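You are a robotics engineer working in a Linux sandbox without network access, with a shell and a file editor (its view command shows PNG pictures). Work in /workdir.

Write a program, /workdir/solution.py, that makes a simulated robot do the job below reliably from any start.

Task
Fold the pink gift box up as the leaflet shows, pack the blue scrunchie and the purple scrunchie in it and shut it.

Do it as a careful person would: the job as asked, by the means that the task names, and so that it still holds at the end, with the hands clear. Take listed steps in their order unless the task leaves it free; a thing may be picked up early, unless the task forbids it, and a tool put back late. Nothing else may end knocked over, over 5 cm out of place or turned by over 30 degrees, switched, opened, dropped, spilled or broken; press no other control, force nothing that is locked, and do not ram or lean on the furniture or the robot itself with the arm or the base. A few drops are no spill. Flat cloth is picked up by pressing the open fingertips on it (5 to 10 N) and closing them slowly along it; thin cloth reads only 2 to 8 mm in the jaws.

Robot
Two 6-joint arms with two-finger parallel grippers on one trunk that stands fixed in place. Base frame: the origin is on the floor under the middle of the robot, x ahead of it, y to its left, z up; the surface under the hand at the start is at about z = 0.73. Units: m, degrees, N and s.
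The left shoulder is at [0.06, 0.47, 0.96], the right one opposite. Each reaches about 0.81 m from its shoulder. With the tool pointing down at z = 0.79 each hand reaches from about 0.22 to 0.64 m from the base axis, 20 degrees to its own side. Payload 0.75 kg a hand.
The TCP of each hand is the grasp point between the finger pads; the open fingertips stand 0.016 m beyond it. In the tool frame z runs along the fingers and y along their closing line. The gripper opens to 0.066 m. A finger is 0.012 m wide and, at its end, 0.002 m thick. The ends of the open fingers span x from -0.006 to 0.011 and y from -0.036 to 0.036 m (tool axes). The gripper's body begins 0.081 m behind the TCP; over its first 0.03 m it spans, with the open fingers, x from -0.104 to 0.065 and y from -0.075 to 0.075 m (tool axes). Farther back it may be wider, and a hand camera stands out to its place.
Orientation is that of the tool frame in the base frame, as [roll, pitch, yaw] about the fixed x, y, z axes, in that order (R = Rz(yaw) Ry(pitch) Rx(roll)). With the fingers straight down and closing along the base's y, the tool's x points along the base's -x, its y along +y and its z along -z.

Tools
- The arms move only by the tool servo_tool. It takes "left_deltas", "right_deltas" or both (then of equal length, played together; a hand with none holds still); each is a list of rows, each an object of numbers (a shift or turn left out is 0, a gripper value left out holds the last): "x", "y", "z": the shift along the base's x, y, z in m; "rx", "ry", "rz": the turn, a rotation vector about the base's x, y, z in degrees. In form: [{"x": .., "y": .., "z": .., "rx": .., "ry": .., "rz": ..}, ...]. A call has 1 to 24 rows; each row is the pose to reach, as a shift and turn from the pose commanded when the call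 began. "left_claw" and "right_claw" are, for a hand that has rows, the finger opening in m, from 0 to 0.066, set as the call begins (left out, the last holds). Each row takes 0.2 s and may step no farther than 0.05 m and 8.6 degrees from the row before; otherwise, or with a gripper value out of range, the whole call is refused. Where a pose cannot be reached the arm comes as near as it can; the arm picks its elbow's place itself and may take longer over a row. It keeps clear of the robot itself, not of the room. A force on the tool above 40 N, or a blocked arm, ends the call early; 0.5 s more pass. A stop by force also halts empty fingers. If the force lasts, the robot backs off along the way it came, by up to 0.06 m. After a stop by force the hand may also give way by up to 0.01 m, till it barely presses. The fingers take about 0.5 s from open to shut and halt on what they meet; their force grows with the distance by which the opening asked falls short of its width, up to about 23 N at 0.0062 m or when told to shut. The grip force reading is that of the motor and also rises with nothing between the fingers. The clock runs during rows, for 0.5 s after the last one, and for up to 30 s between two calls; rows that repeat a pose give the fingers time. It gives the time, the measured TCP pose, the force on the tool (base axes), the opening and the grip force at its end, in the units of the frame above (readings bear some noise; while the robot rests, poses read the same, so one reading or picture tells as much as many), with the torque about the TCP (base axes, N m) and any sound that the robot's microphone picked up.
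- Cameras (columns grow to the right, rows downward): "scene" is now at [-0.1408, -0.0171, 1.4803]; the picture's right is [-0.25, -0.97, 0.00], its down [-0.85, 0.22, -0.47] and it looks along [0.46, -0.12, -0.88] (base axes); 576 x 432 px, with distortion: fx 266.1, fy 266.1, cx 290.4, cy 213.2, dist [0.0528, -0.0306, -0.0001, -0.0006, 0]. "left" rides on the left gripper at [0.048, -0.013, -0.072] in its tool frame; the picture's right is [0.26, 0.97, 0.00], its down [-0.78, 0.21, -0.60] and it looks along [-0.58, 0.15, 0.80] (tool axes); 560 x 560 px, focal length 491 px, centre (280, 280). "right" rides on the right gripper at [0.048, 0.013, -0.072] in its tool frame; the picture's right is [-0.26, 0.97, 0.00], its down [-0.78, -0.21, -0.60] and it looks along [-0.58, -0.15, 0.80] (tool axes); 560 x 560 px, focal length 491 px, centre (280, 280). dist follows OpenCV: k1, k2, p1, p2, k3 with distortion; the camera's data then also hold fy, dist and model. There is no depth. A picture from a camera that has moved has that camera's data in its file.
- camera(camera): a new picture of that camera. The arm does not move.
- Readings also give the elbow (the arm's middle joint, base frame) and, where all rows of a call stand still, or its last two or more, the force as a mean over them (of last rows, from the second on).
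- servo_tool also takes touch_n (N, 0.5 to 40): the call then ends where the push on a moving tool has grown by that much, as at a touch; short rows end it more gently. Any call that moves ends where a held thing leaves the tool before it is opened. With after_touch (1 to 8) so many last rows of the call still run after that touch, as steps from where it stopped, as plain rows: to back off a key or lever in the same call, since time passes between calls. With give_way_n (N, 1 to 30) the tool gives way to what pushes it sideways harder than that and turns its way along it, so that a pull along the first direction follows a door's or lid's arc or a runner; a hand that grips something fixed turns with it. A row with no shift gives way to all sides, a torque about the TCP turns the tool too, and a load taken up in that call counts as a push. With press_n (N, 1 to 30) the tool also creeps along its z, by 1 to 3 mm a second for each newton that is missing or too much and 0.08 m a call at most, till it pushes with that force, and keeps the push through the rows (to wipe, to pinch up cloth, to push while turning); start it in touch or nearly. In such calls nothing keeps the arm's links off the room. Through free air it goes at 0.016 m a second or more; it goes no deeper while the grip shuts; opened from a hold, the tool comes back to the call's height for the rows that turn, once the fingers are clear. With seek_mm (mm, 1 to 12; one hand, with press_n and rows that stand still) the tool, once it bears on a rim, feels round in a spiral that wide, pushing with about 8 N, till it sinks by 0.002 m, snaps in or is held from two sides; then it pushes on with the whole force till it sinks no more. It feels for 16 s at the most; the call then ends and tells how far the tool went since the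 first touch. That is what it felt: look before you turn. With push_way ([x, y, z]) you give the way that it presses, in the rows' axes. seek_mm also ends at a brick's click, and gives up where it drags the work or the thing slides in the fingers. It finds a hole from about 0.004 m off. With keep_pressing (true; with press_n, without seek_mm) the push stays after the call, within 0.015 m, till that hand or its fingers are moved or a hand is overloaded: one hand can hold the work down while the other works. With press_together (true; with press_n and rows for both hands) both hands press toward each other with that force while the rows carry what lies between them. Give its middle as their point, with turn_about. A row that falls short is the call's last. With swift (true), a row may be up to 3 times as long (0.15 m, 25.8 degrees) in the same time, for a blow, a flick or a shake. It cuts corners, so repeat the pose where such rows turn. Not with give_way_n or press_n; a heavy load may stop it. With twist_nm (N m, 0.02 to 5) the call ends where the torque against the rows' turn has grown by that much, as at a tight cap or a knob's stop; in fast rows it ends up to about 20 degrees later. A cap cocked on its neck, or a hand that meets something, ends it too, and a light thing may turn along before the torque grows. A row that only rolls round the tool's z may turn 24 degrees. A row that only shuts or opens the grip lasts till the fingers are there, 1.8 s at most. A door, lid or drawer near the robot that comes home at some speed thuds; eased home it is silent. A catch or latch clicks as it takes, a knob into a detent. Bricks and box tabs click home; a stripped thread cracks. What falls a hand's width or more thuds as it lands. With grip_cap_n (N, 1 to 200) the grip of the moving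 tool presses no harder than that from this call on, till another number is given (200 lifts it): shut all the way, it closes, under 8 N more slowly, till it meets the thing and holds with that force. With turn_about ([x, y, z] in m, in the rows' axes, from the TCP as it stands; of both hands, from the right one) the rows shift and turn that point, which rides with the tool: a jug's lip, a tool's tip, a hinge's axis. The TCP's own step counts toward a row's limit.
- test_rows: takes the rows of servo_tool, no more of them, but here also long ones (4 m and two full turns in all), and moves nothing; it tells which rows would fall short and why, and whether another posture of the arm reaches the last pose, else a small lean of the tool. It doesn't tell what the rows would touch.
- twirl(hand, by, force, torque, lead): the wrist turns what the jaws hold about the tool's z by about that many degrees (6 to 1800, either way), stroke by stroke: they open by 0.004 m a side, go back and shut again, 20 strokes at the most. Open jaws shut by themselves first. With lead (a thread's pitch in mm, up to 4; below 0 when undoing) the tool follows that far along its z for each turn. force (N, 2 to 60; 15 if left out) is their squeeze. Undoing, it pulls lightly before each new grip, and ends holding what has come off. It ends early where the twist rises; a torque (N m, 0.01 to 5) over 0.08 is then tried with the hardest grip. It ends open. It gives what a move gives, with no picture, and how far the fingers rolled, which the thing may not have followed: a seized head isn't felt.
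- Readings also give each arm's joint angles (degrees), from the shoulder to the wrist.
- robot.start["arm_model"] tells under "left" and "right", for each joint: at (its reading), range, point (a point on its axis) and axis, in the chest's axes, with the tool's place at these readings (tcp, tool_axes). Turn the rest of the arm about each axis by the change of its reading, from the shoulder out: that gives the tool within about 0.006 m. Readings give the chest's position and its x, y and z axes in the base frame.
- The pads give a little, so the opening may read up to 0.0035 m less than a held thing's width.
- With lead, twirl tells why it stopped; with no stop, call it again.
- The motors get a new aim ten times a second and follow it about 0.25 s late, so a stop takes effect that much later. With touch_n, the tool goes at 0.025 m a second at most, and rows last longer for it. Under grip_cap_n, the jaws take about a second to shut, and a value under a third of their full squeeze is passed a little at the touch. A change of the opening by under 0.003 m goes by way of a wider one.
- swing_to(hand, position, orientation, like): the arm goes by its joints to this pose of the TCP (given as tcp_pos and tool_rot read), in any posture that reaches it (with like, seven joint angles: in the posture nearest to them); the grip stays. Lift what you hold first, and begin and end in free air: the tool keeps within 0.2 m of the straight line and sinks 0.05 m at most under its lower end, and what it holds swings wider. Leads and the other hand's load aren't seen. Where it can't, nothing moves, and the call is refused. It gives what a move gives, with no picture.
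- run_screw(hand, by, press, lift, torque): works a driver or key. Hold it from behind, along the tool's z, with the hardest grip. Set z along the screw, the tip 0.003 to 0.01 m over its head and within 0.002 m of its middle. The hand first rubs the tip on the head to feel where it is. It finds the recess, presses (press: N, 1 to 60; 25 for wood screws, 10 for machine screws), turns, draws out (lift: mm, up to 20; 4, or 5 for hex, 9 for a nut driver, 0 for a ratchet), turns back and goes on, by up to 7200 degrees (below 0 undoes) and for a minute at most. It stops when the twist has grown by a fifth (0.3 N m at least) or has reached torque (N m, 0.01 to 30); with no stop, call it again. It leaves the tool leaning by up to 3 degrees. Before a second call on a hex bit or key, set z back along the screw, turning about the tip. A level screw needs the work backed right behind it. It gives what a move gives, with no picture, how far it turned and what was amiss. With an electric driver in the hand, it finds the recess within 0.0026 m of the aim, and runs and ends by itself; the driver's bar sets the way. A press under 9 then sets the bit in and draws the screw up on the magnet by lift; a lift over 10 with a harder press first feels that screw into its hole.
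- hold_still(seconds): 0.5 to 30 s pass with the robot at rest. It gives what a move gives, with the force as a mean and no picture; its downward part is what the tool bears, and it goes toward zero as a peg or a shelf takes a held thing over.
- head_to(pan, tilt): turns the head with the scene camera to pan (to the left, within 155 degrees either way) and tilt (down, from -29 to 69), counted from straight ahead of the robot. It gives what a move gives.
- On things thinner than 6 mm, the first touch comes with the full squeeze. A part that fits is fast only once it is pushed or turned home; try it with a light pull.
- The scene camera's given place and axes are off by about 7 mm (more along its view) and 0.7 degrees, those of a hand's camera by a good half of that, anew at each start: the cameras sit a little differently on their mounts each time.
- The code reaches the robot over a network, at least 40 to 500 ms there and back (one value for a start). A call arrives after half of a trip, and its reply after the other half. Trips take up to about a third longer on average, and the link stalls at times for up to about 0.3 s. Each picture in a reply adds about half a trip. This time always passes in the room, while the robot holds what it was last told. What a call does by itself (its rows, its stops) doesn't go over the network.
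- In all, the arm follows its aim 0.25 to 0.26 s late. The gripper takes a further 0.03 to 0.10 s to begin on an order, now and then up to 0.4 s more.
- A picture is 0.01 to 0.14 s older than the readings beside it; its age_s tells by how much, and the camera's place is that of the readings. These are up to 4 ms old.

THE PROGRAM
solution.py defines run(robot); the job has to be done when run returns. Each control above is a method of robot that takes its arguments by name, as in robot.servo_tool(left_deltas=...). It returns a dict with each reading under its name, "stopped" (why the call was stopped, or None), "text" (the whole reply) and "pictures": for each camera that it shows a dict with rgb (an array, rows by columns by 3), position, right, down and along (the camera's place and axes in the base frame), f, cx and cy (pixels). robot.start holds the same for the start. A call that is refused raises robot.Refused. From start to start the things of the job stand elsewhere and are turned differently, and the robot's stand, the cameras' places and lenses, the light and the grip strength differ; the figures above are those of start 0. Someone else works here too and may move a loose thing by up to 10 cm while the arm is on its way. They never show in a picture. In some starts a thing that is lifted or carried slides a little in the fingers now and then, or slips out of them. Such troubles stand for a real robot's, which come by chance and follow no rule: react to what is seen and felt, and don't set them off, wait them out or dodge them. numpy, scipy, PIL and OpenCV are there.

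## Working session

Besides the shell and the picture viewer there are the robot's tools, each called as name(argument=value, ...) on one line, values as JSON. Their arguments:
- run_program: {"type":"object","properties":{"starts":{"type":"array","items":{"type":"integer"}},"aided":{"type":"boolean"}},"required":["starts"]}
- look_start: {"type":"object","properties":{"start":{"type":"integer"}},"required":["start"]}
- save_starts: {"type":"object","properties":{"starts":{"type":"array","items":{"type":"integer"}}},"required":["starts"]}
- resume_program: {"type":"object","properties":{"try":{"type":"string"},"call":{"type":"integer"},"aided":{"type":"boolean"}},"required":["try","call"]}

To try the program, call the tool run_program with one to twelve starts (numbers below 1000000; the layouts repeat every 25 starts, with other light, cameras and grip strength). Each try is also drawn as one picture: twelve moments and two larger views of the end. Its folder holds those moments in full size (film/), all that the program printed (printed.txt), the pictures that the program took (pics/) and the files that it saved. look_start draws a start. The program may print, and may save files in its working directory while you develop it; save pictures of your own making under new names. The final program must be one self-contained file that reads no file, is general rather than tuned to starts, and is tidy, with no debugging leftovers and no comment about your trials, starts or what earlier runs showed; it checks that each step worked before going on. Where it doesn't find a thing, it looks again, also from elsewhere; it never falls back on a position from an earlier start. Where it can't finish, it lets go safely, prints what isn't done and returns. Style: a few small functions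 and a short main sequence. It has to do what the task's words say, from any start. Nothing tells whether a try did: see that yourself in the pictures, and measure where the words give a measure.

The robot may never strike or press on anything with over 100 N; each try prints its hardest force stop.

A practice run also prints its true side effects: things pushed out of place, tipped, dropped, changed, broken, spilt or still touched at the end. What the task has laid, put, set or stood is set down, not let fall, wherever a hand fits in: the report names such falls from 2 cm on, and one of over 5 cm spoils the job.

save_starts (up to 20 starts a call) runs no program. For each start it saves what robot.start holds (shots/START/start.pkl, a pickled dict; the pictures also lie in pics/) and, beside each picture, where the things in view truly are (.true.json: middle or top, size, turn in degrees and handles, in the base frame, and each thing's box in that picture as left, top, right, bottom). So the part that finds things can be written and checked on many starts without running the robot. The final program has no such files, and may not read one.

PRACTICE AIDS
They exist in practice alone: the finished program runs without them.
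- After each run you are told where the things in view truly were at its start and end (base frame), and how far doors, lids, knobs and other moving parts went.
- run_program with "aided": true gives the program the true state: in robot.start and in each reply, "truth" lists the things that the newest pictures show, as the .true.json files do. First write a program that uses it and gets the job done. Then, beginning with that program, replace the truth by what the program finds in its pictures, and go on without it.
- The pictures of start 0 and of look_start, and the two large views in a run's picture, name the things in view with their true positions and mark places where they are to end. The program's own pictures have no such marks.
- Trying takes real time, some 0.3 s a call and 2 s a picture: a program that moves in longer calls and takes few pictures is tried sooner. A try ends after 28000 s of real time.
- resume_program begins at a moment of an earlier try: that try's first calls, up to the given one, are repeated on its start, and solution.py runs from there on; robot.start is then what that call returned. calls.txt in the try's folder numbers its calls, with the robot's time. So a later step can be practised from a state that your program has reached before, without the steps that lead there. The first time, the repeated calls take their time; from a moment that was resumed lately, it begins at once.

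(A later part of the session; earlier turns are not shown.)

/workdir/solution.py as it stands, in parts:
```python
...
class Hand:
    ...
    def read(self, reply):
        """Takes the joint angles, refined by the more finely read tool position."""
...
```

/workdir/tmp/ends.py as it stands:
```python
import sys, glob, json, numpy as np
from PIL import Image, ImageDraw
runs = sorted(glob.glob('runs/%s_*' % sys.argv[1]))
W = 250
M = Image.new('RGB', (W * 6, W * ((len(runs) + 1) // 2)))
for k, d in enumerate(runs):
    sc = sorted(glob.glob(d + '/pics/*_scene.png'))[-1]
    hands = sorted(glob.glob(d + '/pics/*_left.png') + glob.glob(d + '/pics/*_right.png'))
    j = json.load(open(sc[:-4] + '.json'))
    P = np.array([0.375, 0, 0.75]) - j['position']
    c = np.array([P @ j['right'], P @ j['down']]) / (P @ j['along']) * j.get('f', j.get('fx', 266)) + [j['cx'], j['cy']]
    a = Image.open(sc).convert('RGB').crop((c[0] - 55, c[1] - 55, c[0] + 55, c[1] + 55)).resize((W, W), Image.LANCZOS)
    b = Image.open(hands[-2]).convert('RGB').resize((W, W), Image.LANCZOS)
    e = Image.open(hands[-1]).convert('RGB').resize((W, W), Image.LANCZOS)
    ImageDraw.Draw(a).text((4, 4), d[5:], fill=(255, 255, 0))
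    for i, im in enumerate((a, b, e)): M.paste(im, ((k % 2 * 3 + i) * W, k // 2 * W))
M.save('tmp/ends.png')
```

```bash
cd /workdir; python3 tmp/ends.py 073; cmp solution.py runs/073_start5024/solution.py && echo same; cat runs/073_*/printed.txt | wc -c; grep -n "#" solution.py | grep -v "# ------" | cut -c1-150; grep -n -i "open(\|pickle\|truth\|print(" solution.py; tail -32 solution.py
```

```text
same
0
103:WRIST, TIP = 199.7, 19.0  # wrist to TCP, TCP to fingertips
104:STIFFNESS = np.radians([180, 250, 400, 65, 105, 12])  # N m a degree
144:CARD, WALL = 3.0, 50.5  # thickness of the card, height of the folded walls' upper creases
300:JOINTS = {'left': np.r_[0:6], 'right': np.r_[6:12]}  # lasting errors of the joints' readings
301:PLAY = {'left': np.r_[12:18], 'right': np.r_[18:24]}  # their part that changes with the posture
514:            longest = max(85, 50 * norm(sight) / sight[2])  # a flat view draws the outline out
524:REACH = 568  # from the shoulder to the wrist
525:BODY = [(0, 75, -95), (0, -75, -95), (65, 0, -85), (-104, 0, -100)]  # the gripper's corners, from the fingertips
864:GRIPS = ((2, 11, -0.4), (5, 14, -0.4), (0, 14, -1.2), (4, 9, -0.4), (8, 12, 0.4))  # toe-in, squeeze, outer tip's height
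940:# Where the box's middle has to be for a step: how far from the table's edge and the robot at least, and the leeway.
1312:UNBENT, SPRUNG, SHUT = (33, 0, 65), (50, 40, 70), (88, 91, 88)  # angles of the back wall, the lid and the flap
1434:HIGH = 180  # clears the raised lid
1664:        print('Stopped (%s: %s). Not done: %s.' % (type(trouble).__name__, trouble, ', '.join(todo)))
def fold_wings(rig):
    for s in (1, -1):
        fold_wing(rig, s)


STEPS = {
    'finding the blank': survey,
    'clearing the table': clear_table,
    'the sides': fold_sides,
    'the ears': fold_ears,
    'the inner wall': fold_inner_wall,
    'the front wall': fold_front,
    'the wings': fold_wings,
    'the flap': fold_flap,
    'the back wall': fold_back,
    'the scrunchies': pack,
    'the lid': shut_lid}


def run(robot):
    rig, todo = Rig(robot), list(STEPS)
    try:
        while todo:
            STEPS[todo[0]](rig)
            todo.pop(0)
    except (Unfinished, Blocked, robot.Refused) as trouble:
        print('Stopped (%s: %s). Not done: %s.' % (type(trouble).__name__, trouble, ', '.join(todo)))
        for hand in rig.hands:
            hand.back_out()
    for hand in rig.hands:
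        with suppress(Blocked):
            hand.park(height=170)
```

View /workdir/tmp/ends.png

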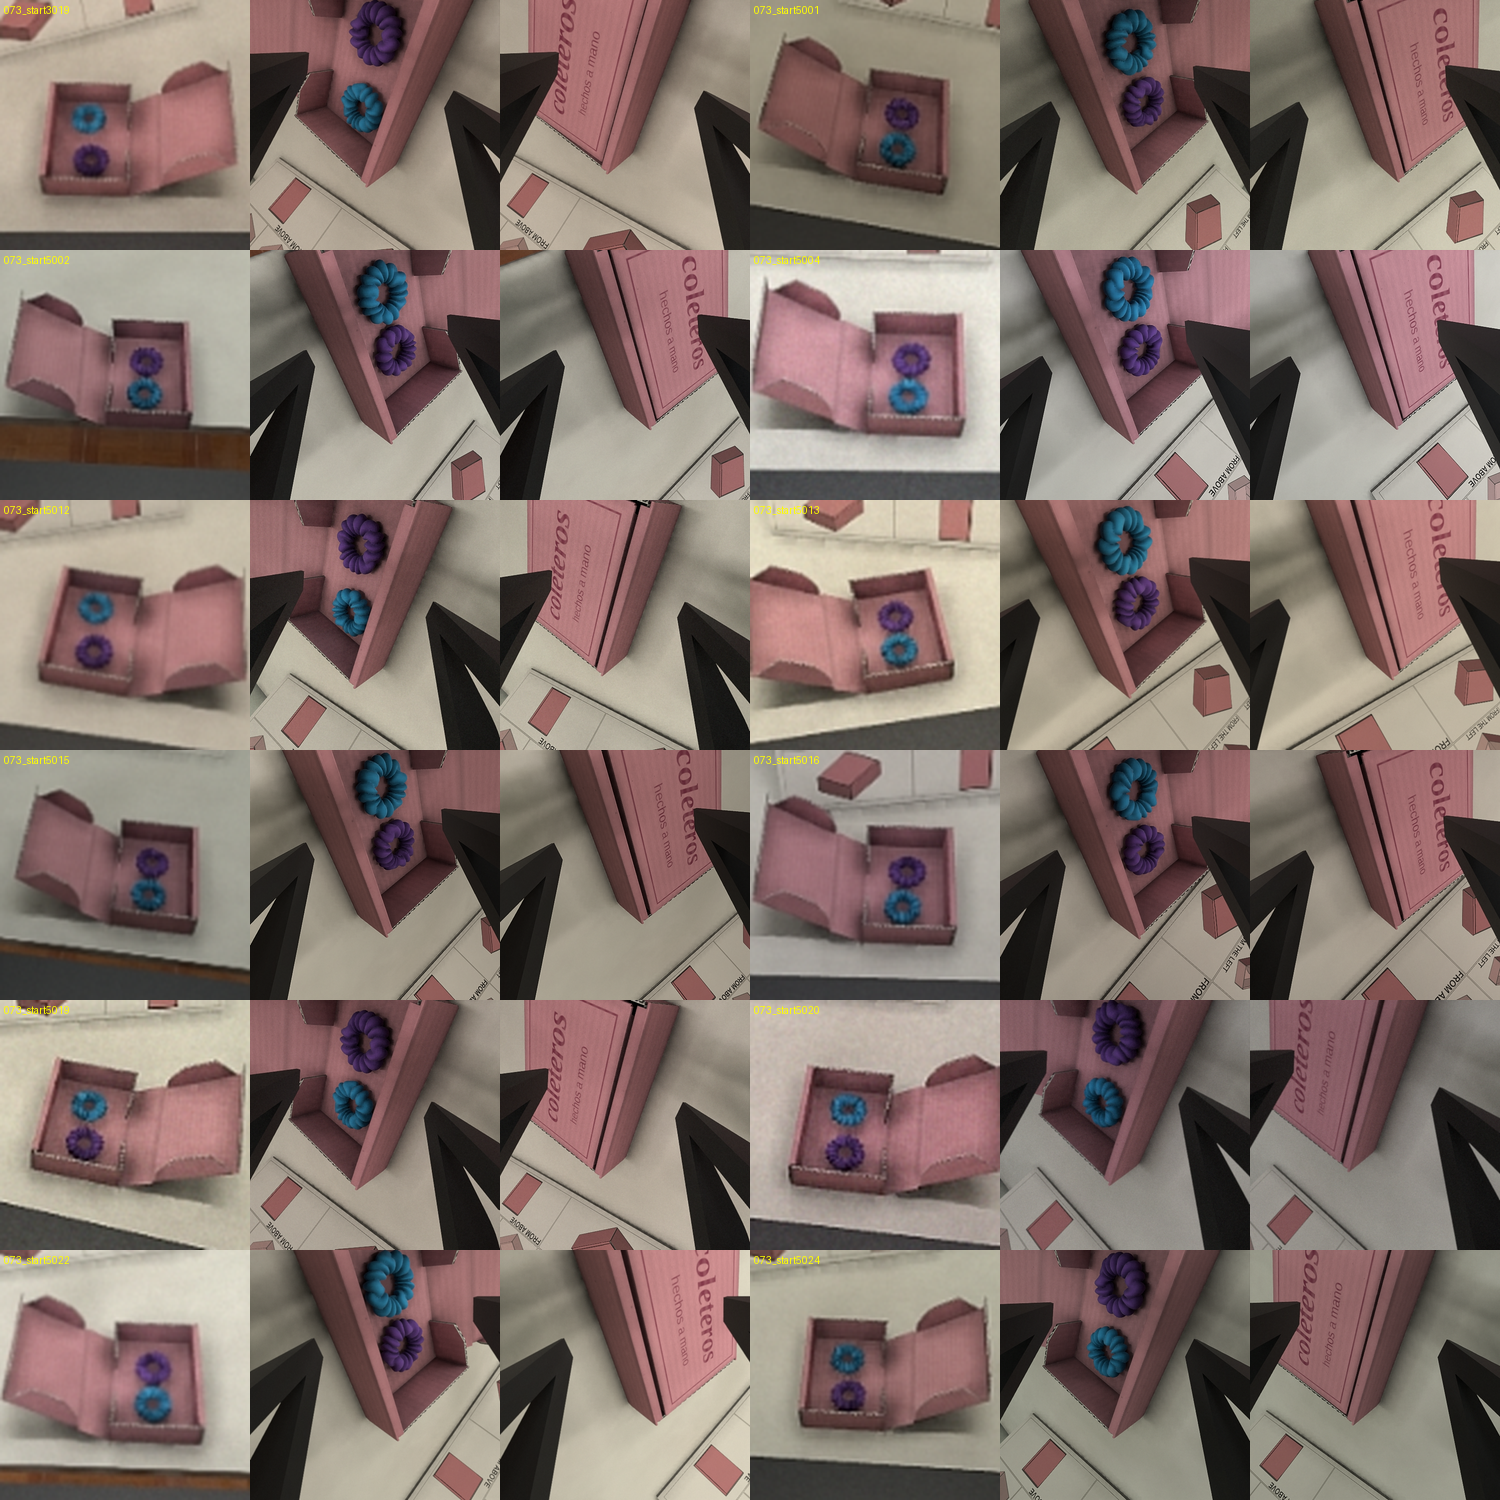

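```bash
cd /workdir && cmp solution.py tmp/final_073.py && echo same && python3 -c "import ast;ast.parse(open('solution.py').read());print('parses')" && wc -l solution.py
```

```text
same
parses
1669 solution.py
```

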